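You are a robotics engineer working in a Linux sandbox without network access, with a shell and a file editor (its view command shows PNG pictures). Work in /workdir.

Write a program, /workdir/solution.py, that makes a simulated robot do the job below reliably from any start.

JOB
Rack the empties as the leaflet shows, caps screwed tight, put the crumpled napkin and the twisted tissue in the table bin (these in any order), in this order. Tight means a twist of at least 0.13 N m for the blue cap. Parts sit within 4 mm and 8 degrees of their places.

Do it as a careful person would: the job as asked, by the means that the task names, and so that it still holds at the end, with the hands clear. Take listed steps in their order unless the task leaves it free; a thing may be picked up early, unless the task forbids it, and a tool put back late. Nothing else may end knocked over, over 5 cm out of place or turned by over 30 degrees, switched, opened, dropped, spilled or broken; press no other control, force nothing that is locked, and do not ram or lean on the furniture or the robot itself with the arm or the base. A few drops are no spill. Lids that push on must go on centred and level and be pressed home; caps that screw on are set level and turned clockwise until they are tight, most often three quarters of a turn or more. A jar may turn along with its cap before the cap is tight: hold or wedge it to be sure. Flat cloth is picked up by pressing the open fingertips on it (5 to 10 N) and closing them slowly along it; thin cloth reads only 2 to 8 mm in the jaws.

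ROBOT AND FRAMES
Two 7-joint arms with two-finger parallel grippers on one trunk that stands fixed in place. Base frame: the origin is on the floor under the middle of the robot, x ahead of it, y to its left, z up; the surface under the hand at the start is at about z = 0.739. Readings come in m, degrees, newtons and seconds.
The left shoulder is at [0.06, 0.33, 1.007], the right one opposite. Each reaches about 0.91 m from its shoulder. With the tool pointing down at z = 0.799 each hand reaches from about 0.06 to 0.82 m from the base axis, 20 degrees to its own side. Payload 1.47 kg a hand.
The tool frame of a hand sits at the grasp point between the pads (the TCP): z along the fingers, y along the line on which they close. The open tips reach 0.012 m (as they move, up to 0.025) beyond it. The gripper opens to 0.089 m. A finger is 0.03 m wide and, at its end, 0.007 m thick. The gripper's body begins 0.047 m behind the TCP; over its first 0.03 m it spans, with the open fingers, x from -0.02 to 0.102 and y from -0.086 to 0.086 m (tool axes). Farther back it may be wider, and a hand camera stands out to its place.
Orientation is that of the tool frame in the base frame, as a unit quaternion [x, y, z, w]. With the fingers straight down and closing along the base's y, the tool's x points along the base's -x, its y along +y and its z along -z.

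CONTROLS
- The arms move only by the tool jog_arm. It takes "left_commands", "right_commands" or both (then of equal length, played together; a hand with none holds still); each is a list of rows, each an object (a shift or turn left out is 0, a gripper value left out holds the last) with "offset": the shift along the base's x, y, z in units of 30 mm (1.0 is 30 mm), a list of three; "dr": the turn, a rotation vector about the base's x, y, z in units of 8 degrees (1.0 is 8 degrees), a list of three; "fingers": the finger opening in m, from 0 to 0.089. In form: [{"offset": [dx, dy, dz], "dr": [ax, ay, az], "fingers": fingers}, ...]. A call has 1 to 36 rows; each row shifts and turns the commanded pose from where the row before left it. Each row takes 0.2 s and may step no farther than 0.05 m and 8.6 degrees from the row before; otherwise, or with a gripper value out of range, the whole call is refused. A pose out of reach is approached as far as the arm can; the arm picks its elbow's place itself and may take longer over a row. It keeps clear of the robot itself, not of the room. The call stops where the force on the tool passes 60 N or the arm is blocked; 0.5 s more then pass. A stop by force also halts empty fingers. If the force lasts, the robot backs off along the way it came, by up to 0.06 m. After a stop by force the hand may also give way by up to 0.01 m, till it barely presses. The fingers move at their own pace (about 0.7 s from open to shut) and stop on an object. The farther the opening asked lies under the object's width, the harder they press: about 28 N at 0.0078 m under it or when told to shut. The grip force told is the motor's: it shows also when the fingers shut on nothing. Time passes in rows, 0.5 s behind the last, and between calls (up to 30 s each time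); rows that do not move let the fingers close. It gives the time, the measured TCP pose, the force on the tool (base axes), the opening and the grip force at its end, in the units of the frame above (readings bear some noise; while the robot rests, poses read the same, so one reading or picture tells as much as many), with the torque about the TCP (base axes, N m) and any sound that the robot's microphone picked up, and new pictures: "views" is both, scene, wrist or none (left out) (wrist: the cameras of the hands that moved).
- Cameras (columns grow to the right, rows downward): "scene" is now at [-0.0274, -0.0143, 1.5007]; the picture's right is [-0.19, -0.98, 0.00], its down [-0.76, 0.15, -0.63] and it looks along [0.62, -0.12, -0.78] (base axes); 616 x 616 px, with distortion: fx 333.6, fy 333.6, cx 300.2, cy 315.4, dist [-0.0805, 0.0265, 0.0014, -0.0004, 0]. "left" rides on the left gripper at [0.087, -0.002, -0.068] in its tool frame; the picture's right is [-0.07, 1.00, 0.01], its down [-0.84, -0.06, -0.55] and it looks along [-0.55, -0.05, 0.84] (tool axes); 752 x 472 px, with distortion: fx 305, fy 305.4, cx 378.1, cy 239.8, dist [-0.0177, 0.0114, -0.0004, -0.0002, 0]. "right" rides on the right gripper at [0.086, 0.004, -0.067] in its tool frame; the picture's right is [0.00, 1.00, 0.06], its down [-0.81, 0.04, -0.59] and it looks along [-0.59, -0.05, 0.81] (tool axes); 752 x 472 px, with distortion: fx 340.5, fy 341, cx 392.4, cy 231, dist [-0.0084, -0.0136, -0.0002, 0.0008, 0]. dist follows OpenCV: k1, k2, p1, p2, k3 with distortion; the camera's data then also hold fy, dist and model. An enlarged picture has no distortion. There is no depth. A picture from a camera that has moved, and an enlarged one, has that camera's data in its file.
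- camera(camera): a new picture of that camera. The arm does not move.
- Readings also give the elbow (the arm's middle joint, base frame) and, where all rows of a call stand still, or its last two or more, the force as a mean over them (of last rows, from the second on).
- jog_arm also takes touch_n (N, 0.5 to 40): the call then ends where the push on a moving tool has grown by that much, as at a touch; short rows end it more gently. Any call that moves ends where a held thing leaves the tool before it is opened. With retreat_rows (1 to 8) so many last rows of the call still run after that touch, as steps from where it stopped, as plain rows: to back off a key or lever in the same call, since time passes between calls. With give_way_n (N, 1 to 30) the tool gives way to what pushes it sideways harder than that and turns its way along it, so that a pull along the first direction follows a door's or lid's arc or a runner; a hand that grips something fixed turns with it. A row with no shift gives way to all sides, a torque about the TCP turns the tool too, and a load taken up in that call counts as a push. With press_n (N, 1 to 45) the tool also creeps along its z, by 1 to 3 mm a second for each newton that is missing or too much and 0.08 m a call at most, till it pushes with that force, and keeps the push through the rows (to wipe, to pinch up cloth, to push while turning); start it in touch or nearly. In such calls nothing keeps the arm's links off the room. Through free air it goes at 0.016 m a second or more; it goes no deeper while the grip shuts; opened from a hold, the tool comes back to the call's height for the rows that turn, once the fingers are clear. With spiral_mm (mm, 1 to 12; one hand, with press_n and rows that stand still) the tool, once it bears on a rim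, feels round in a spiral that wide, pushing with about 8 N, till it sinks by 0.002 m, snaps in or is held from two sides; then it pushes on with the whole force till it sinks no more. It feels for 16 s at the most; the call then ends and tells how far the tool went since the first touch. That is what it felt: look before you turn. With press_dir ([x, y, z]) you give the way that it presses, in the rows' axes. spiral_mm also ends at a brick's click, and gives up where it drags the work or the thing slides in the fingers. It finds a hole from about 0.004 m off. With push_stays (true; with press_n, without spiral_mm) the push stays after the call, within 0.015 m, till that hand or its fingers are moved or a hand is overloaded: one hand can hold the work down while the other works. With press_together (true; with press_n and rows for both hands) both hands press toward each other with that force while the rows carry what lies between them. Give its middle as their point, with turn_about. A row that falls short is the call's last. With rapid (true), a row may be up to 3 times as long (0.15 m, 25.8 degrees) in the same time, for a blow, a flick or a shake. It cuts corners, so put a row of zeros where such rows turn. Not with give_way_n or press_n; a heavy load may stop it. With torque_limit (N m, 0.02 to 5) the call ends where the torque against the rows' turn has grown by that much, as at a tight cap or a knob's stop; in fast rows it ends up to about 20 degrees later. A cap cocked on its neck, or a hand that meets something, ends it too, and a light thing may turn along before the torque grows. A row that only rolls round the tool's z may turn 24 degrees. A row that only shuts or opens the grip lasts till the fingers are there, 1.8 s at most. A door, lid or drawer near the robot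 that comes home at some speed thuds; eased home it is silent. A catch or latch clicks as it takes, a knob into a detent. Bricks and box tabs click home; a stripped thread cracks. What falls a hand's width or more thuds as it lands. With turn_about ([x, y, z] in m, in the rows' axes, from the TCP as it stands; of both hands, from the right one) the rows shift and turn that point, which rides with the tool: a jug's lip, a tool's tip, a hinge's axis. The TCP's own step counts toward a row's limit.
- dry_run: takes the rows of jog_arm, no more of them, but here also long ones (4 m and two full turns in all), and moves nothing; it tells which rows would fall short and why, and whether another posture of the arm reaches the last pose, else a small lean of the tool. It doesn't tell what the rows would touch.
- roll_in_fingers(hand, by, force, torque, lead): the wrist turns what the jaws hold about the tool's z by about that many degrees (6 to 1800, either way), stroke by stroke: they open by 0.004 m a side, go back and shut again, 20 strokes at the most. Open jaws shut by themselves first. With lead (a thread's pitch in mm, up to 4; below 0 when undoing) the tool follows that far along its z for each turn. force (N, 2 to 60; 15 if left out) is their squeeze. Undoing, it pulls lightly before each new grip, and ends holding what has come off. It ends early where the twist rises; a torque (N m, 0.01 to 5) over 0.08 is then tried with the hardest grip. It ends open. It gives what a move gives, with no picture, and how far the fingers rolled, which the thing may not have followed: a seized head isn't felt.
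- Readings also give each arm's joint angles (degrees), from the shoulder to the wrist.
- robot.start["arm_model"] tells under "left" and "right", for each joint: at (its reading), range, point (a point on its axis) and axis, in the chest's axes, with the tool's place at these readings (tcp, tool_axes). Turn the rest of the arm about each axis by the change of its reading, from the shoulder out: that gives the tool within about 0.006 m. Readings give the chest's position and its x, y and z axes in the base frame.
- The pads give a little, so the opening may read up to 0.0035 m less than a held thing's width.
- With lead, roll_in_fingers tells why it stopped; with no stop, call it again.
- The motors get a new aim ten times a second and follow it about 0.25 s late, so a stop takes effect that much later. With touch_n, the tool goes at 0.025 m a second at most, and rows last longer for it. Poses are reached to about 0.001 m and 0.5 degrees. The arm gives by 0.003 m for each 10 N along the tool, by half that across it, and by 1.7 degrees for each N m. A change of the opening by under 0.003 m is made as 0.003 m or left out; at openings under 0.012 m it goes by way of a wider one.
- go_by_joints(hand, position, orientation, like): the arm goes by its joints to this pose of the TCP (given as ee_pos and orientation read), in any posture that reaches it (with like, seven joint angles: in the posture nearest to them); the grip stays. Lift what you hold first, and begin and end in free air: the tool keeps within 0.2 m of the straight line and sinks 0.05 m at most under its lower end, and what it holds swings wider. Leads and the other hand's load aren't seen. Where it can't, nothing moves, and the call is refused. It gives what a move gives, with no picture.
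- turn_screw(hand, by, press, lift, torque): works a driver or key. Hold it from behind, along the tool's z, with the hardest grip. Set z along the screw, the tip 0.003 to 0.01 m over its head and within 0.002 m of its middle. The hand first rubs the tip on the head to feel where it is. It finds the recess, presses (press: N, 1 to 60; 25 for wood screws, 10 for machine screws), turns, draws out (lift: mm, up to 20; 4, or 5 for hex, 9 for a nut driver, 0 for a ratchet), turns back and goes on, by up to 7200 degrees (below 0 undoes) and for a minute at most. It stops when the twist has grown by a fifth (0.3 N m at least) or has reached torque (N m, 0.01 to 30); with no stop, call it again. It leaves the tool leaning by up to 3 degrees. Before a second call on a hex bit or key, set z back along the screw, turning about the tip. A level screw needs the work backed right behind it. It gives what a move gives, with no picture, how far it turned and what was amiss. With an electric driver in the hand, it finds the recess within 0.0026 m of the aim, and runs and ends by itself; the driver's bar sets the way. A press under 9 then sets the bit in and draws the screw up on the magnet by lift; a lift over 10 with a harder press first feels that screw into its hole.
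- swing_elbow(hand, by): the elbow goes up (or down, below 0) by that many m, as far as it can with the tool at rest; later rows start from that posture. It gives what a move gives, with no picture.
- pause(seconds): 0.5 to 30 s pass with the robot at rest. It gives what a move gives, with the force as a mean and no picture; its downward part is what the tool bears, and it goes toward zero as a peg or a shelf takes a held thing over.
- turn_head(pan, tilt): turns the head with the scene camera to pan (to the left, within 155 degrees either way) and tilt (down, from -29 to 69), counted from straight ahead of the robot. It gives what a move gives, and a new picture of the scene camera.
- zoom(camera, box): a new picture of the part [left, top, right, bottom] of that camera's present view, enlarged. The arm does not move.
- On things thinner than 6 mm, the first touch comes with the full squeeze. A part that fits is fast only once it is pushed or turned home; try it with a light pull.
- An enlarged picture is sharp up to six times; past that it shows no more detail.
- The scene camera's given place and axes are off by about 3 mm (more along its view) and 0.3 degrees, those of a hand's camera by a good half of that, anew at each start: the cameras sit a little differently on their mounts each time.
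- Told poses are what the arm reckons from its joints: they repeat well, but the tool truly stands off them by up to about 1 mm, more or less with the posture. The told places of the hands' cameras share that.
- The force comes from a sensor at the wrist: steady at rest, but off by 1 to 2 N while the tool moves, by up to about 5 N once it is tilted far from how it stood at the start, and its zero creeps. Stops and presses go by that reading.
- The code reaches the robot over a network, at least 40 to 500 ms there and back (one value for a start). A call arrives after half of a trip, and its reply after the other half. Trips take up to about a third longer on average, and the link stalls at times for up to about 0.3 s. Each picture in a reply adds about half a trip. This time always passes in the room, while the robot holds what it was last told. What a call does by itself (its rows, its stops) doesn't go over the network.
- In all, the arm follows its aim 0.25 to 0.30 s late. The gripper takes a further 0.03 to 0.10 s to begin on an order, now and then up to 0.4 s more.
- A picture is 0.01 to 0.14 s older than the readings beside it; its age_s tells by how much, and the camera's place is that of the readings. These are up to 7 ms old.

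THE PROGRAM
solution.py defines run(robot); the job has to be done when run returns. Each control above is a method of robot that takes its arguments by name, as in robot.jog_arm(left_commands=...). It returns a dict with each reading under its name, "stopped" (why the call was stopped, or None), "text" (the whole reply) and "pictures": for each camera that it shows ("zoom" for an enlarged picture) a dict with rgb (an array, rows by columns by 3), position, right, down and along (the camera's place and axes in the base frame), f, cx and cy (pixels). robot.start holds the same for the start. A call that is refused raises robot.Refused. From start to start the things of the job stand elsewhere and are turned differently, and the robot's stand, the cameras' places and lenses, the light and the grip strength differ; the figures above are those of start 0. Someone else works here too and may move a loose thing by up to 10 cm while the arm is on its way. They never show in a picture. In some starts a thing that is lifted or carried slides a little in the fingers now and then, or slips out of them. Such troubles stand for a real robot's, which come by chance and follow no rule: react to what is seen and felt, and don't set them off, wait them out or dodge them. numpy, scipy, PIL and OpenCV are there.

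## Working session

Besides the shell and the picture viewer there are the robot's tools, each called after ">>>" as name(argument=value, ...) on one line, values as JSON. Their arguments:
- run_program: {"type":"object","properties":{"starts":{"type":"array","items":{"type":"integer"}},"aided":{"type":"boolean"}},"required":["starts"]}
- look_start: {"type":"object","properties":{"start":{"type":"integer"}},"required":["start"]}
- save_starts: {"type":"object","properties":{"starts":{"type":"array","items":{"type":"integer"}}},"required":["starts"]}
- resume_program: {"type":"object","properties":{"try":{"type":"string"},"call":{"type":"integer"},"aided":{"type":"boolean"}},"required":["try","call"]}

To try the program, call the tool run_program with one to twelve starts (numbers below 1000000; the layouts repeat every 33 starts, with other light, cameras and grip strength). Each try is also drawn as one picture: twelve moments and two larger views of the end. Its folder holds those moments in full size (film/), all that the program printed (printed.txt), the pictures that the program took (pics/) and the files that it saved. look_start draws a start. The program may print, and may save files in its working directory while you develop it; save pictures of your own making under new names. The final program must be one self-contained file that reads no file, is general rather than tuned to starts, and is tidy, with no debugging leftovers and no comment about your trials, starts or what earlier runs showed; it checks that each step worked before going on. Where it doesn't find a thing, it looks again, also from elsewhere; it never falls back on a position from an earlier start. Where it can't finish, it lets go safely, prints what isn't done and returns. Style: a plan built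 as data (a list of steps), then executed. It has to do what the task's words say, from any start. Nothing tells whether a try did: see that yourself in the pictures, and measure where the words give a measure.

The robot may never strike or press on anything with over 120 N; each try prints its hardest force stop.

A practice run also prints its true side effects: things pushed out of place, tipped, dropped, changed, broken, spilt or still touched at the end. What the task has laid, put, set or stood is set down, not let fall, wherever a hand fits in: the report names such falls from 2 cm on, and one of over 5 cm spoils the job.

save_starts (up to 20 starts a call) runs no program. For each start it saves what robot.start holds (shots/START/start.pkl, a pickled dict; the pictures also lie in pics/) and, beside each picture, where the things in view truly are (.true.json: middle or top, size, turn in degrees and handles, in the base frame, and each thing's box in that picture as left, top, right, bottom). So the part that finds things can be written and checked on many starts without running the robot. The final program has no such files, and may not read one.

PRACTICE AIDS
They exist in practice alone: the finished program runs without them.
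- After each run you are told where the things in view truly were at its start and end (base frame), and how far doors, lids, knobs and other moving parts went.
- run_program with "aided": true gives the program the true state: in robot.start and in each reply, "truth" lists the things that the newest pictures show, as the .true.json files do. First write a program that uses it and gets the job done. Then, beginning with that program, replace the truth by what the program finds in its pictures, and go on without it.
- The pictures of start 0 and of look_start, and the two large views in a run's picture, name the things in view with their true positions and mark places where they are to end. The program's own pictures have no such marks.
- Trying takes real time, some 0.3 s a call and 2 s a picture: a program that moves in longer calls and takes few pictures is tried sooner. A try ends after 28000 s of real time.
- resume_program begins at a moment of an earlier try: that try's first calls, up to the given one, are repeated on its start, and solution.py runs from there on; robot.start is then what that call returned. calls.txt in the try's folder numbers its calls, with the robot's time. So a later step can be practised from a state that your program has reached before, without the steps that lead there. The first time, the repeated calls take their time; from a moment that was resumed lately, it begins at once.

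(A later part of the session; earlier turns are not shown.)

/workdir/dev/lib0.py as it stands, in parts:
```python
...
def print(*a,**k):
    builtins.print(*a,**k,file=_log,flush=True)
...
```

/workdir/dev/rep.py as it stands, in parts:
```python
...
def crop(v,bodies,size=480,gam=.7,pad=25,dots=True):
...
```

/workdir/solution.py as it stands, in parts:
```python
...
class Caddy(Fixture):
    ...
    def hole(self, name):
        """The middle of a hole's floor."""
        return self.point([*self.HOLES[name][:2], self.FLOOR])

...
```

>>> run_program(starts=[1031,1032,1033,1036,1037,1059])

```text
start 1031: the program ran to its end; ended at 982 s after 473 calls; force stops 0; side effects: none; picture: runs/086_start1031/film.png
truly, at the start (base frame, m): drained bottle middle [0.679, -0.536, 0.83], turned -34.0 degrees; drained bottle middle [0.497, -0.417, 0.765], turned 171.0 degrees; drained can middle [0.567, -0.49, 0.81], turned -20.0 degrees; used tumbler middle [0.607, 0.318, 0.785], turned 43.0 degrees; used tumbler middle [0.793, -0.221, 0.785], turned 50.0 degrees; paper cup middle [0.454, -0.089, 0.777], turned 90.0 degrees; blue cap middle [0.479, 0.065, 0.746], turned -80.0 degrees; blue cap middle [0.422, 0.039, 0.746], turned -114.0 degrees; crumpled napkin middle [0.526, 0.318, 0.751]; twisted tissue middle [0.542, 0.195, 0.749]; clearing caddy middle [0.633, -0.09, 0.759], turned -88.0 degrees; table bin middle [0.749, 0.209, 0.8], turned 150.0 degrees
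truly, at the end (base frame, m): drained bottle middle [0.678, 0.009, 0.836], turned -12.0 degrees; drained bottle middle [0.682, -0.087, 0.836], turned -176.0 degrees; drained can middle [0.686, -0.185, 0.816], turned 31.0 degrees; used tumbler middle [0.59, 0.004, 0.791], turned 2.0 degrees; used tumbler middle [0.593, -0.092, 0.791], turned 91.0 degrees; paper cup middle [0.598, -0.187, 0.783], turned 111.0 degrees; blue cap middle [0.678, 0.009, 0.924], turned -165.0 degrees; blue cap middle [0.682, -0.087, 0.924], turned -146.0 degrees; crumpled napkin middle [0.741, 0.223, 0.758]; table bin top [0.749, 0.209, 0.744], turned 150.0 degrees; twisted tissue middle [0.757, 0.198, 0.756]
Done: get bearings
Done: free the hemmed in
Done: rack bottle (back left)
Done: rack bottle (back middle)
Done: screw on cap (back left)
Done: screw on cap (back middle)
Done: rack can (back right)
Done: rack glass (front left)
Done: rack glass (front middle)
Done: rack cup (front right)
Done: throw away paper
Done: throw away paper
Done: look it over

start 1032: the program ran to its end; ended at 904 s after 489 calls; force stops 0; side effects: none; picture: runs/086_start1032/film.png
truly, at the start (base frame, m): drained bottle middle [0.529, 0.065, 0.818], turned -1.0 degrees; drained bottle middle [0.612, -0.217, 0.759], turned -172.0 degrees; drained can middle [0.713, -0.132, 0.8], turned -44.0 degrees; used tumbler middle [0.68, 0.565, 0.777], turned -126.0 degrees; used tumbler middle [0.501, 0.268, 0.777], turned -1.0 degrees; paper cup middle [0.87, -0.194, 0.77], turned -29.0 degrees; blue cap middle [0.501, 0.201, 0.742], turned 8.0 degrees; blue cap middle [0.458, 0.163, 0.742], turned 25.0 degrees; crumpled napkin middle [0.485, 0.479, 0.748]; twisted tissue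 middle [0.527, 0.362, 0.746]; table bin middle [0.664, 0.374, 0.797], turned -169.0 degrees; clearing caddy middle [0.691, 0.126, 0.754], turned -73.0 degrees
truly, at the end (base frame, m): drained bottle middle [0.708, 0.224, 0.824], turned -10.0 degrees; drained bottle middle [0.733, 0.14, 0.824], turned -79.0 degrees; drained can middle [0.759, 0.056, 0.805], turned -14.0 degrees; used tumbler middle [0.632, 0.198, 0.783], turned -86.0 degrees; used tumbler middle [0.656, 0.115, 0.783], turned -21.0 degrees; paper cup middle [0.682, 0.032, 0.775], turned 11.0 degrees; blue cap middle [0.733, 0.14, 0.903], turned 127.0 degrees; blue cap middle [0.708, 0.224, 0.903], turned -74.0 degrees; crumpled napkin middle [0.651, 0.369, 0.755]; table bin top [0.664, 0.374, 0.74], turned -169.0 degrees; twisted tissue middle [0.675, 0.4, 0.752]
Done: get bearings
Done: free the hemmed in
Done: rack bottle (back left)
Done: rack bottle (back middle)
Done: screw on cap (back left)
Done: screw on cap (back middle)
Done: rack can (back right)
Done: rack glass (front left)
Done: rack glass (front middle)
Done: rack cup (front right)
Done: throw away paper
Done: throw away paper
Done: look it over

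start 1033: the program ran to its end; ended at 862 s after 476 calls; force stops 0; side effects: none; picture: runs/086_start1033/film.png
truly, at the start (base frame, m): drained bottle middle [0.709, -0.333, 0.833], turned 109.0 degrees; drained bottle middle [0.531, -0.467, 0.774], turned 144.0 degrees; drained can middle [0.461, -0.198, 0.815], turned -90.0 degrees; used tumbler middle [0.561, 0.301, 0.792], turned 53.0 degrees; used tumbler middle [0.472, 0.063, 0.792], turned 2.0 degrees; paper cup middle [0.565, -0.31, 0.785], turned -2.0 degrees; blue cap middle [0.727, -0.027, 0.757], turned -126.0 degrees; blue cap middle [0.455, -0.024, 0.757], turned 107.0 degrees; crumpled napkin middle [0.458, 0.298, 0.763]; twisted tissue middle [0.481, 0.176, 0.761]; table bin middle [0.588, 0.164, 0.812], turned -95.0 degrees; clearing caddy middle [0.598, -0.105, 0.769], turned -91.0 degrees
truly, at the end (base frame, m): drained bottle middle [0.645, -0.018, 0.839], turned 119.0 degrees; drained bottle middle [0.644, -0.106, 0.839], turned -159.0 degrees; drained can middle [0.641, -0.193, 0.82], turned -70.0 degrees; used tumbler middle [0.562, -0.106, 0.798], turned 56.0 degrees; used tumbler middle [0.563, -0.018, 0.798], turned -45.0 degrees; paper cup middle [0.562, -0.193, 0.791], turned 48.0 degrees; blue cap middle [0.645, -0.018, 0.918], turned -176.0 degrees; blue cap middle [0.644, -0.106, 0.918], turned 75.0 degrees; crumpled napkin middle [0.56, 0.144, 0.768]; table bin top [0.588, 0.164, 0.756], turned -95.0 degrees; twisted tissue middle [0.592, 0.17, 0.768]
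Done: get bearings
Done: free the hemmed in
Done: rack bottle (back left)
Done: rack bottle (back middle)
Done: screw on cap (back left)
Done: screw on cap (back middle)
Done: rack can (back right)
rack glass (front left): the glass is not where it was
Done: rack glass (front left)
Done: rack glass (front middle)
Done: rack cup (front right)
Done: throw away paper
Done: throw away paper
Done: look it over

start 1036: the program ran to its end; ended at 832 s after 444 calls; force stops 0; side effects: none; picture: runs/086_start1036/film.png
truly, at the start (base frame, m): drained bottle middle [0.583, -0.762, 0.835], turned -20.0 degrees; drained bottle middle [0.354, -0.562, 0.772], turned 127.0 degrees; drained can middle [0.441, -0.296, 0.815], turned 42.0 degrees; used tumbler middle [0.571, -0.197, 0.791], turned 131.0 degrees; used tumbler middle [0.875, -0.089, 0.791], turned 101.0 degrees; paper cup middle [0.442, -0.714, 0.783], turned -34.0 degrees; blue cap middle [0.469, -0.229, 0.753], turned 132.0 degrees; blue cap middle [0.455, -0.6, 0.753], turned -61.0 degrees; crumpled napkin middle [0.721, -0.003, 0.759]; twisted tissue middle [0.665, -0.114, 0.757]; clearing caddy middle [0.589, -0.409, 0.766], turned -128.0 degrees; leaflet middle [0.826, -0.518, 0.888], turned -135.0 degrees; table bin middle [0.739, -0.208, 0.811], turned 79.0 degrees
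truly, at the end (base frame, m): drained bottle middle [0.685, -0.363, 0.841], turned -26.0 degrees; drained bottle middle [0.628, -0.439, 0.841], turned 130.0 degrees; drained can middle [0.568, -0.512, 0.821], turned 31.0 degrees; used tumbler middle [0.616, -0.311, 0.797], turned 122.0 degrees; used tumbler middle [0.559, -0.384, 0.797], turned -8.0 degrees; paper cup middle [0.501, -0.459, 0.789], turned 16.0 degrees; blue cap middle [0.628, -0.439, 0.926], turned 4.0 degrees; blue cap middle [0.685, -0.363, 0.926], turned -86.0 degrees; crumpled napkin middle [0.741, -0.212, 0.766]; twisted tissue middle [0.744, -0.181, 0.761]
Done: get bearings
Done: free the hemmed in
Done: rack bottle (back left)
Done: rack bottle (back middle)
Done: screw on cap (back left)
Done: screw on cap (back middle)
Done: rack can (back right)
Done: rack glass (front left)
Done: rack glass (front middle)
Done: rack cup (front right)
Done: throw away paper
Done: throw away paper
Done: look it over

start 1037: the program ran to its end; ended at 706 s after 418 calls; force stops 0; side effects: none; picture: runs/086_start1037/film.png
truly, at the start (base frame, m): drained bottle middle [0.499, -0.312, 0.814], turned -10.0 degrees; drained bottle middle [0.431, -0.463, 0.755], turned 139.0 degrees; drained can middle [0.65, -0.479, 0.796], turned 92.0 degrees; used tumbler middle [0.674, 0.101, 0.773], turned 115.0 degrees; used tumbler middle [0.568, -0.639, 0.773], turned 19.0 degrees; paper cup middle [0.591, -0.061, 0.766], turned 144.0 degrees; blue cap middle [0.451, -0.163, 0.737], turned -100.0 degrees; blue cap middle [0.413, -0.295, 0.737], turned -171.0 degrees; crumpled napkin middle [0.6, 0.145, 0.744]; twisted tissue middle [0.594, 0.02, 0.742]; clearing caddy middle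 [0.686, -0.253, 0.75], turned -68.0 degrees; table bin middle [0.808, -0.012, 0.794], turned -22.0 degrees
truly, at the end (base frame, m): drained bottle middle [0.695, -0.153, 0.82], turned -10.0 degrees; drained bottle middle [0.729, -0.236, 0.82], turned 180.0 degrees; drained can middle [0.761, -0.319, 0.802], turned 82.0 degrees; used tumbler middle [0.652, -0.267, 0.779], turned 56.0 degrees; used tumbler middle [0.619, -0.184, 0.779], turned 109.0 degrees; paper cup middle [0.687, -0.349, 0.771], turned 94.0 degrees; blue cap middle [0.695, -0.153, 0.9], turned -130.0 degrees; blue cap middle [0.729, -0.236, 0.9], turned 150.0 degrees; crumpled napkin middle [0.822, -0.024, 0.751]; twisted tissue middle [0.804, 0.007, 0.746]
Done: get bearings
Done: free the hemmed in
Done: rack bottle (back left)
Done: rack bottle (back middle)
Done: screw on cap (back left)
Done: screw on cap (back middle)
Done: rack can (back right)
Done: rack glass (front left)
Done: rack glass (front middle)
Done: rack cup (front right)
Done: throw away paper
Done: throw away paper
Done: look it over

start 1059: the program ran to its end; ended at 819 s after 467 calls; force stops 0; side effects: none; picture: runs/086_start1059/film.png
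truly, at the start (base frame, m): drained bottle middle [0.664, -0.272, 0.837], turned 120.0 degrees; drained bottle middle [0.495, -0.333, 0.773], turned -175.0 degrees; drained can middle [0.532, 0.318, 0.817], turned -170.0 degrees; used tumbler middle [0.834, -0.292, 0.793], turned 37.0 degrees; used tumbler middle [0.661, -0.191, 0.793], turned -74.0 degrees; paper cup middle [0.394, 0.214, 0.784], turned 38.0 degrees; blue cap middle [0.457, -0.017, 0.754], turned 96.0 degrees; blue cap middle [0.394, 0.14, 0.754], turned 7.0 degrees; crumpled napkin middle [0.411, 0.367, 0.759]; twisted tissue middle [0.454, 0.25, 0.757]; table bin middle [0.684, 0.301, 0.814], turned -161.0 degrees; clearing caddy middle [0.631, 0.058, 0.767], turned -37.0 degrees
truly, at the end (base frame, m): drained bottle middle [0.584, 0.154, 0.844], turned 122.0 degrees; drained bottle middle [0.662, 0.096, 0.844], turned 21.0 degrees; drained can middle [0.736, 0.038, 0.823], turned 170.0 degrees; used tumbler middle [0.608, 0.025, 0.799], turned 137.0 degrees; used tumbler middle [0.53, 0.083, 0.799], turned -74.0 degrees; paper cup middle [0.684, -0.03, 0.791], turned -11.0 degrees; blue cap middle [0.584, 0.154, 0.93], turned 16.0 degrees; blue cap middle [0.662, 0.096, 0.93], turned -47.0 degrees; crumpled napkin middle [0.676, 0.31, 0.766]; table bin top [0.684, 0.301, 0.752], turned -161.0 degrees; twisted tissue middle [0.687, 0.276, 0.763]
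Done: get bearings
Done: free the hemmed in
Done: rack bottle (back left)
Done: rack bottle (back middle)
Done: screw on cap (back left)
Done: screw on cap (back middle)
Done: rack can (back right)
Done: rack glass (front left)
Done: rack glass (front middle)
Done: rack cup (front right)
Done: throw away paper
Done: throw away paper
Done: look it over
```

```bash
cd /workdir; cmp solution.py dev/final_candidate_4.py && echo same
```

```text
same
```

>>> run_program(starts=[1038,1040,1042,1043,1044,1046])

```text
start 1038: the program ran to its end; ended at 941 s after 456 calls; force stops 0; side effects: none; picture: runs/087_start1038/film.png
truly, at the start (base frame, m): drained bottle middle [0.64, -0.595, 0.823], turned 50.0 degrees; drained bottle middle [0.479, -0.403, 0.758], turned -171.0 degrees; drained can middle [0.609, -0.323, 0.803], turned -115.0 degrees; used tumbler middle [0.607, 0.303, 0.778], turned -2.0 degrees; used tumbler middle [0.646, -0.463, 0.778], turned 119.0 degrees; paper cup middle [0.439, 0.027, 0.77], turned -2.0 degrees; blue cap middle [0.418, -0.175, 0.739], turned -104.0 degrees; blue cap middle [0.463, -0.126, 0.739], turned 48.0 degrees; crumpled napkin middle [0.501, 0.286, 0.745]; table bin top [0.646, 0.162, 0.738], turned -114.0 degrees; twisted tissue middle [0.52, 0.163, 0.743]; table bin middle [0.646, 0.162, 0.8], turned -114.0 degrees; clearing caddy middle [0.628, -0.099, 0.753], turned -71.0 degrees
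truly, at the end (base frame, m): drained bottle middle [0.644, 0.007, 0.829], turned 81.0 degrees; drained bottle middle [0.675, -0.083, 0.829], turned 157.0 degrees; drained can middle [0.706, -0.175, 0.809], turned -127.0 degrees; used tumbler middle [0.591, -0.114, 0.785], turned -93.0 degrees; used tumbler middle [0.559, -0.021, 0.785], turned -171.0 degrees; paper cup middle [0.622, -0.204, 0.776], turned -73.0 degrees; blue cap middle [0.644, 0.007, 0.917], turned -45.0 degrees; blue cap middle [0.675, -0.083, 0.917], turned 26.0 degrees; crumpled napkin middle [0.616, 0.145, 0.751]; table bin top [0.646, 0.162, 0.738], turned -114.0 degrees; twisted tissue middle [0.641, 0.157, 0.749]
Done: get bearings
Done: free the hemmed in
Done: rack bottle (back left)
Done: rack bottle (back middle)
Done: screw on cap (back left)
Done: screw on cap (back middle)
Done: rack can (back right)
Done: rack glass (front left)
Done: rack glass (front middle)
Done: rack cup (front right)
Done: throw away paper
Done: throw away paper
Done: look it over

start 1040: the program ran to its end; ended at 923 s after 549 calls; force stops 0; side effects: none; picture: runs/087_start1040/film.png
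truly, at the start (base frame, m): drained bottle middle [0.66, -0.339, 0.827], turned 5.0 degrees; drained bottle middle [0.569, -0.379, 0.77], turned 178.0 degrees; drained can middle [0.723, 0.383, 0.809], turned -132.0 degrees; used tumbler middle [0.547, 0.014, 0.788], turned 138.0 degrees; used tumbler middle [0.804, -0.42, 0.788], turned 10.0 degrees; paper cup middle [0.56, -0.136, 0.78], turned -160.0 degrees; blue cap middle [0.528, -0.047, 0.753], turned 35.0 degrees; blue cap middle [0.626, 0.107, 0.753], turned 64.0 degrees; crumpled napkin middle [0.565, 0.303, 0.76]; twisted tissue middle [0.589, 0.181, 0.758]; clearing caddy middle [0.707, -0.117, 0.765], turned -71.0 degrees
truly, at the end (base frame, m): drained bottle middle [0.72, -0.023, 0.833], turned -9.0 degrees; drained bottle middle [0.749, -0.103, 0.833], turned 160.0 degrees; drained can middle [0.775, -0.183, 0.815], turned -132.0 degrees; used tumbler middle [0.647, -0.047, 0.793], turned 159.0 degrees; used tumbler middle [0.675, -0.128, 0.793], turned 81.0 degrees; paper cup middle [0.702, -0.209, 0.786], turned 150.0 degrees; blue cap middle [0.749, -0.103, 0.91], turned 92.0 degrees; blue cap middle [0.72, -0.023, 0.91], turned -106.0 degrees; crumpled napkin middle [0.765, 0.187, 0.767]; twisted tissue middle [0.771, 0.151, 0.763]
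Done: get bearings
Done: free the hemmed in
Done: rack bottle (back left)
Done: rack bottle (back middle)
Done: screw on cap (back left)
Done: screw on cap (back middle)
Done: rack can (back right)
Done: rack glass (front left)
Done: rack glass (front middle)
Done: rack cup (front right)
Done: throw away paper
Done: throw away paper
Done: look it over

start 1042: the program ran to its end; ended at 739 s after 452 calls; force stops 0; side effects: none; picture: runs/087_start1042/film.png
truly, at the start (base frame, m): drained bottle middle [0.79, 0.042, 0.819], turned 53.0 degrees; drained bottle middle [0.574, -0.327, 0.761], turned 139.0 degrees; drained can middle [0.45, -0.084, 0.801], turned -43.0 degrees; used tumbler middle [0.428, 0.258, 0.779], turned -126.0 degrees; used tumbler middle [0.793, -0.239, 0.779], turned 69.0 degrees; paper cup middle [0.469, 0.476, 0.771], turned -154.0 degrees; blue cap middle [0.605, -0.23, 0.744], turned -93.0 degrees; blue cap middle [0.47, 0.132, 0.744], turned 48.0 degrees; crumpled napkin middle [0.472, 0.392, 0.75]; twisted tissue middle [0.506, 0.272, 0.748]; table bin middle [0.649, 0.296, 0.805], turned 115.0 degrees; clearing caddy middle [0.611, -0.013, 0.756], turned -101.0 degrees
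truly, at the end (base frame, m): drained bottle middle [0.671, 0.064, 0.825], turned 17.0 degrees; drained bottle middle [0.654, -0.02, 0.825], turned -165.0 degrees; drained can middle [0.637, -0.106, 0.807], turned -42.0 degrees; used tumbler middle [0.592, 0.078, 0.785], turned -89.0 degrees; used tumbler middle [0.575, -0.006, 0.785], turned 93.0 degrees; paper cup middle [0.559, -0.091, 0.777], turned 35.0 degrees; blue cap middle [0.654, -0.02, 0.903], turned -46.0 degrees; blue cap middle [0.671, 0.064, 0.903], turned 79.0 degrees; crumpled napkin middle [0.623, 0.27, 0.76]; table bin top [0.649, 0.296, 0.743], turned 115.0 degrees; twisted tissue middle [0.654, 0.309, 0.756]
Done: get bearings
Done: free the hemmed in
Done: rack bottle (back left)
Done: rack bottle (back middle)
Done: screw on cap (back left)
Done: screw on cap (back middle)
Done: rack can (back right)
Done: rack glass (front left)
Done: rack glass (front middle)
Done: rack cup (front right)
Done: throw away paper
Done: throw away paper
Done: look it over

start 1043: the program ran to its end; ended at 870 s after 537 calls; force stops 0; side effects: none; picture: runs/087_start1043/film.png
truly, at the start (base frame, m): drained bottle middle [0.778, 0.031, 0.819], turned -9.0 degrees; drained bottle middle [0.553, -0.263, 0.758], turned -174.0 degrees; drained can middle [0.716, -0.158, 0.8], turned 0.0 degrees; used tumbler middle [0.644, -0.391, 0.777], turned -40.0 degrees; used tumbler middle [0.417, 0.15, 0.777], turned -168.0 degrees; paper cup middle [0.76, 0.392, 0.769], turned -12.0 degrees; blue cap middle [0.803, 0.142, 0.74], turned -14.0 degrees; blue cap middle [0.443, 0.068, 0.74], turned -131.0 degrees; crumpled napkin middle [0.452, 0.445, 0.746]; twisted tissue middle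 [0.487, 0.326, 0.744]; table bin middle [0.617, 0.351, 0.794], turned -9.0 degrees; clearing caddy middle [0.59, 0.042, 0.753], turned -95.0 degrees
truly, at the end (base frame, m): drained bottle middle [0.646, 0.128, 0.825], turned -38.0 degrees; drained bottle middle [0.637, 0.037, 0.825], turned -50.0 degrees; drained can middle [0.628, -0.051, 0.806], turned 21.0 degrees; used tumbler middle [0.553, 0.046, 0.783], turned 144.0 degrees; used tumbler middle [0.562, 0.136, 0.783], turned -178.0 degrees; paper cup middle [0.545, -0.045, 0.775], turned -74.0 degrees; blue cap middle [0.637, 0.037, 0.907], turned 152.0 degrees; blue cap middle [0.646, 0.128, 0.907], turned 132.0 degrees; crumpled napkin middle [0.595, 0.326, 0.756]; table bin top [0.617, 0.351, 0.739], turned -9.0 degrees; twisted tissue middle [0.629, 0.373, 0.751]
Done: get bearings
Done: free the hemmed in
Done: rack bottle (back left)
Done: rack bottle (back middle)
Done: screw on cap (back left)
Done: screw on cap (back middle)
Done: rack can (back right)
Done: rack glass (front left)
rack glass (front middle): the glass is not where it was
Done: rack glass (front middle)
Done: rack cup (front right)
Done: throw away paper
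Done: throw away paper
Done: look it over

start 1044: the program ran to its end; ended at 886 s after 527 calls; force stops 0; side effects: none; picture: runs/087_start1044/film.png
truly, at the start (base frame, m): drained bottle middle [0.855, -0.19, 0.822], turned 0.0 degrees; drained bottle middle [0.568, -0.342, 0.76], turned -169.0 degrees; drained can middle [0.687, -0.394, 0.802], turned -143.0 degrees; used tumbler middle [0.444, 0.068, 0.779], turned -130.0 degrees; used tumbler middle [0.735, 0.403, 0.779], turned 134.0 degrees; paper cup middle [0.661, -0.221, 0.771], turned 90.0 degrees; blue cap middle [0.483, 0.014, 0.741], turned -7.0 degrees; blue cap middle [0.566, -0.201, 0.741], turned -55.0 degrees; crumpled napkin middle [0.417, 0.367, 0.747]; twisted tissue middle [0.463, 0.251, 0.745]; table bin middle [0.604, 0.26, 0.801], turned 7.0 degrees
truly, at the end (base frame, m): drained bottle middle [0.766, 0.052, 0.828], turned -18.0 degrees; drained bottle middle [0.721, -0.03, 0.828], turned -114.0 degrees; drained can middle [0.678, -0.114, 0.808], turned -114.0 degrees; used tumbler middle [0.647, 0.01, 0.785], turned -173.0 degrees; used tumbler middle [0.691, 0.091, 0.785], turned 58.0 degrees; paper cup middle [0.603, -0.071, 0.777], turned 166.0 degrees; blue cap middle [0.721, -0.03, 0.912], turned 113.0 degrees; blue cap middle [0.766, 0.052, 0.912], turned 149.0 degrees; crumpled napkin middle [0.595, 0.24, 0.753]; table bin top [0.604, 0.26, 0.74], turned 7.0 degrees; twisted tissue middle [0.609, 0.278, 0.75]
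Done: get bearings
Done: free the hemmed in
Done: rack bottle (back left)
Done: rack bottle (back middle)
Done: screw on cap (back left)
Done: screw on cap (back middle)
Done: rack can (back right)
Done: rack glass (front left)
Done: rack glass (front middle)
Done: rack cup (front right)
Done: throw away paper
Done: throw away paper
Done: look it over

start 1046: the program ran to its end; ended at 998 s after 537 calls; force stops 0; side effects: none; picture: runs/087_start1046/film.png
truly, at the start (base frame, m): drained bottle middle [0.465, -0.305, 0.837], turned -8.0 degrees; drained bottle middle [0.541, -0.493, 0.772], turned -175.0 degrees; drained can middle [0.648, -0.554, 0.816], turned -119.0 degrees; used tumbler middle [0.636, 0.316, 0.792], turned 61.0 degrees; used tumbler middle [0.75, -0.41, 0.792], turned -56.0 degrees; paper cup middle [0.515, -0.014, 0.783], turned -8.0 degrees; blue cap middle [0.518, -0.229, 0.753], turned -147.0 degrees; blue cap middle [0.525, -0.083, 0.753], turned -145.0 degrees; crumpled napkin middle [0.588, 0.221, 0.758]; twisted tissue middle [0.6, 0.097, 0.756]; table bin middle [0.76, 0.098, 0.806], turned -93.0 degrees; clearing caddy middle [0.714, -0.194, 0.766], turned -97.0 degrees
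truly, at the end (base frame, m): drained bottle middle [0.773, -0.104, 0.843], turned -40.0 degrees; drained bottle middle [0.763, -0.199, 0.843], turned 180.0 degrees; drained can middle [0.751, -0.296, 0.823], turned -79.0 degrees; used tumbler middle [0.686, -0.093, 0.798], turned 11.0 degrees; used tumbler middle [0.674, -0.189, 0.798], turned -126.0 degrees; paper cup middle [0.663, -0.284, 0.79], turned -86.0 degrees; blue cap middle [0.763, -0.199, 0.931], turned 51.0 degrees; blue cap middle [0.773, -0.104, 0.931], turned -52.0 degrees; crumpled napkin middle [0.771, 0.116, 0.765]; twisted tissue middle [0.766, 0.086, 0.763]
Done: get bearings
Done: free the hemmed in
Done: rack bottle (back left)
Done: rack bottle (back middle)
Done: screw on cap (back left)
Done: screw on cap (back middle)
Done: rack can (back right)
Done: rack glass (front left)
Done: rack glass (front middle)
Done: rack cup (front right)
Done: throw away paper
Done: throw away paper
Done: look it over
```

```bash
cd /workdir; cmp solution.py runs/087_start1046/solution.py && echo "solution.py = tested file"; grep -n "def tighten" -A24 solution.py | cut -d- -f2-; python3 -B - <<'E'
import numpy as np, solution as S, glob
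from scipy.optimize import least_squares
from PIL import Image, ImageDraw
R={1031:[678,9,682,-87,686,-185,590,4,593,-92,598,-187],1032:[708,224,733,140,759,56,632,198,656,115,682,32],1033:[645,-18,644,-106,641,-193,563,-18,562,-106,562,-193],1036:[685,-363,628,-439,568,-512,616,-311,559,-384,501,-459],1037:[695,-153,729,-236,761,-319,619,-184,652,-267,687,-349],1059:[584,154,662,96,736,38,530,83,608,25,684,-30],1038:[644,7,675,-83,706,-175,559,-21,591,-114,622,-204],1040:[720,-23,749,-103,775,-183,647,-47,675,-128,702,-209],1042:[671,64,654,-20,637,-106,592,78,575,-6,559,-91],1043:[646,128,637,37,628,-51,562,136,553,46,545,-45],1044:[766,52,721,-30,678,-114,691,91,647,10,603,-71],1046:[773,-104,763,-199,751,-296,686,-93,674,-189,663,-284]}
C={1031:(633,-90),1032:(691,126),1033:(598,-105),1036:(589,-409),1037:(686,-253),1059:(631,58),1038:(628,-99),1040:(707,-117),1042:(611,-13),1043:(590,42),1046:(714,-194)}
H=[s.hole for s in S.PLAN if s.action=='rack']
for k,v in R.items():
    P=np.reshape(v,(6,2))/1000
    f=lambda x:(np.array([S.Caddy(np.array([*(np.array(C[k])/1000 if k in C else x[2:]),0]),x[0],x[1]).hole(h)[:2] for h in H])-P).ravel()
    r=least_squares(f,[0,1,*P.mean(0)]); print(k,'%.1f mm'%(1000*np.linalg.norm(r.fun.reshape(6,2),axis=1).max()),end='; ')
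W=Image.new('RGB',(300*5,240*3))
ims=[(k,sorted(glob.glob(f'runs/08[67]_start{k}/pics/*_zoom.png'))[-2]) for k in R]+[('1040 bin',[p for p in sorted(glob.glob('runs/087_start1040/pics/*.png'))][-9])]
for i,(k,p) in enumerate(ims):
    im=Image.open(p).convert('RGB'); w,h=im.size; im=im.crop((int(w*.22),0,w,h)).resize((300,240)); ImageDraw.Draw(im).text((4,4),str(k),fill='yellow'); W.paste(im,(300*(i%5),240*(i//5)))
W.save('out/a.png')
E
grep -n -i -E "start ?[0-9]|trial|debug|todo|truth|open\(" solution.py | head -5
```

```text
solution.py = tested file
2200:    def tighten(self, arm):
        """Turn the held cap, stroke by stroke, till it twice resists with the full torque; returns how far it went.

        The press holds the bottle against the caddy's floor; it grows where the bottle turns along.
        """
        grasp, turned, stops = arm.grasp, 0.0, 0
        centre = arm.held.foot
        stroke = Neck(centre, 0.0).stroke(Space(self.world, arm.side), grasp)[:, 3]
        first, last = arm.pose[3], stroke.min(initial=arm.pose[3] - 40)
        while stops < 2:
            if turned > 1400:
                raise Setback("the cap does not come tight")
            if arm.pose[3] - last < 20:
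                centre[2] = arm.held.foot[2]
                arm.let_go()
                yaws = np.linspace(arm.pose[3], first, int((first - last) / 45) + 2)
                for pose in pose_with(grasp.load, centre, yaws[1:]):
                    arm.reach(pose, 0.003)
                arm.reach(pose)
                arm.pinch(grasp)
                arm.grasp = grasp
            press = float(np.interp(turned, [150, 250, 650, 1000], [6, 20, 20, 38]))
            angle, resisted = arm.twist(centre, min(arm.pose[3] - last, 140), press, CAP_TORQUE)
            turned, stops = turned + angle, (stops * (angle < 30) + 1) * resisted
        return turned
1031 1.8 mm; 1032 2.0 mm; 1033 2.2 mm; 1036 2.1 mm; 1037 2.6 mm; 1059 2.3 mm; 1038 2.4 mm; 1040 2.0 mm; 1042 1.3 mm; 1043 2.2 mm; 1044 1.6 mm; 1046 1.3 mm; 734:            trial = build(start + figures * doubt)
735:            errors = [weight * (dot(view.project(trial.outline(view.origin)[0]), normals) - target)
```

View /workdir/out/a.png

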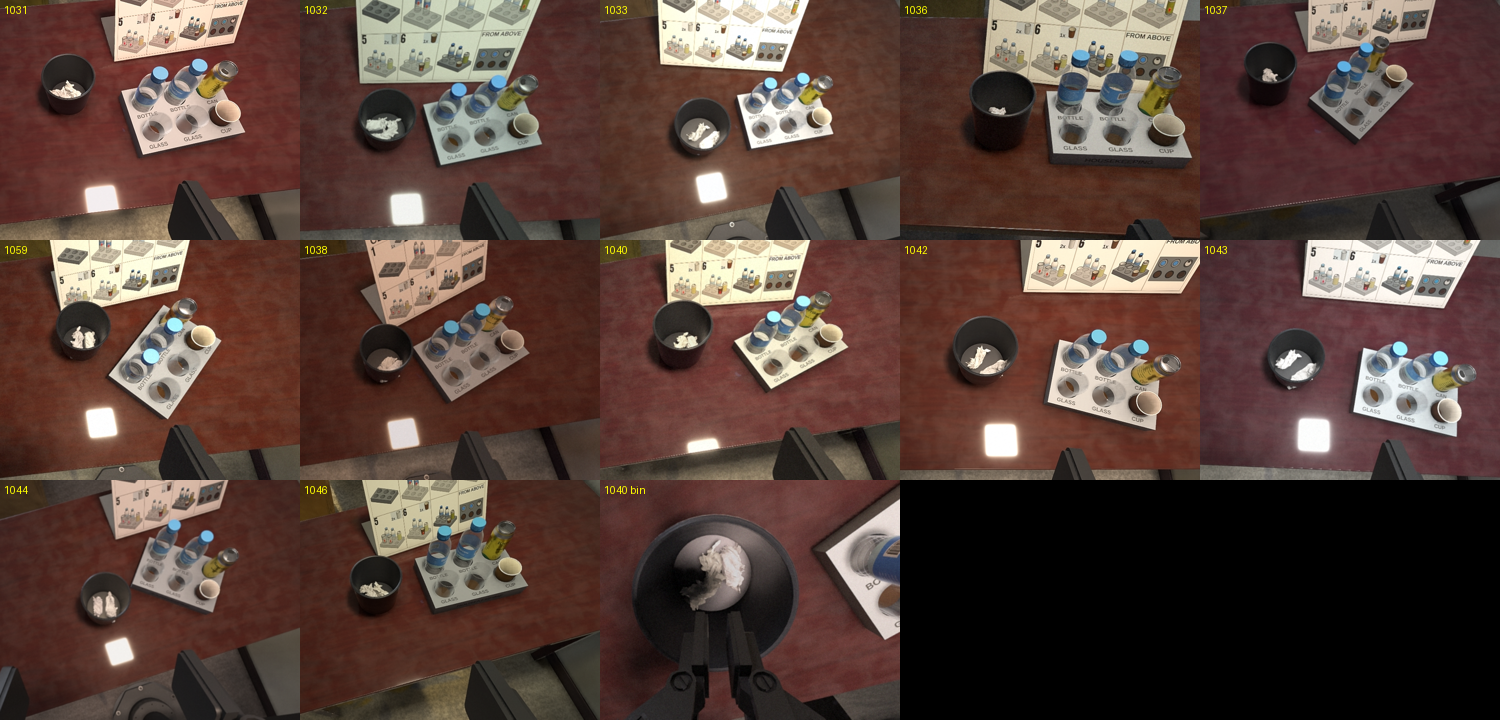

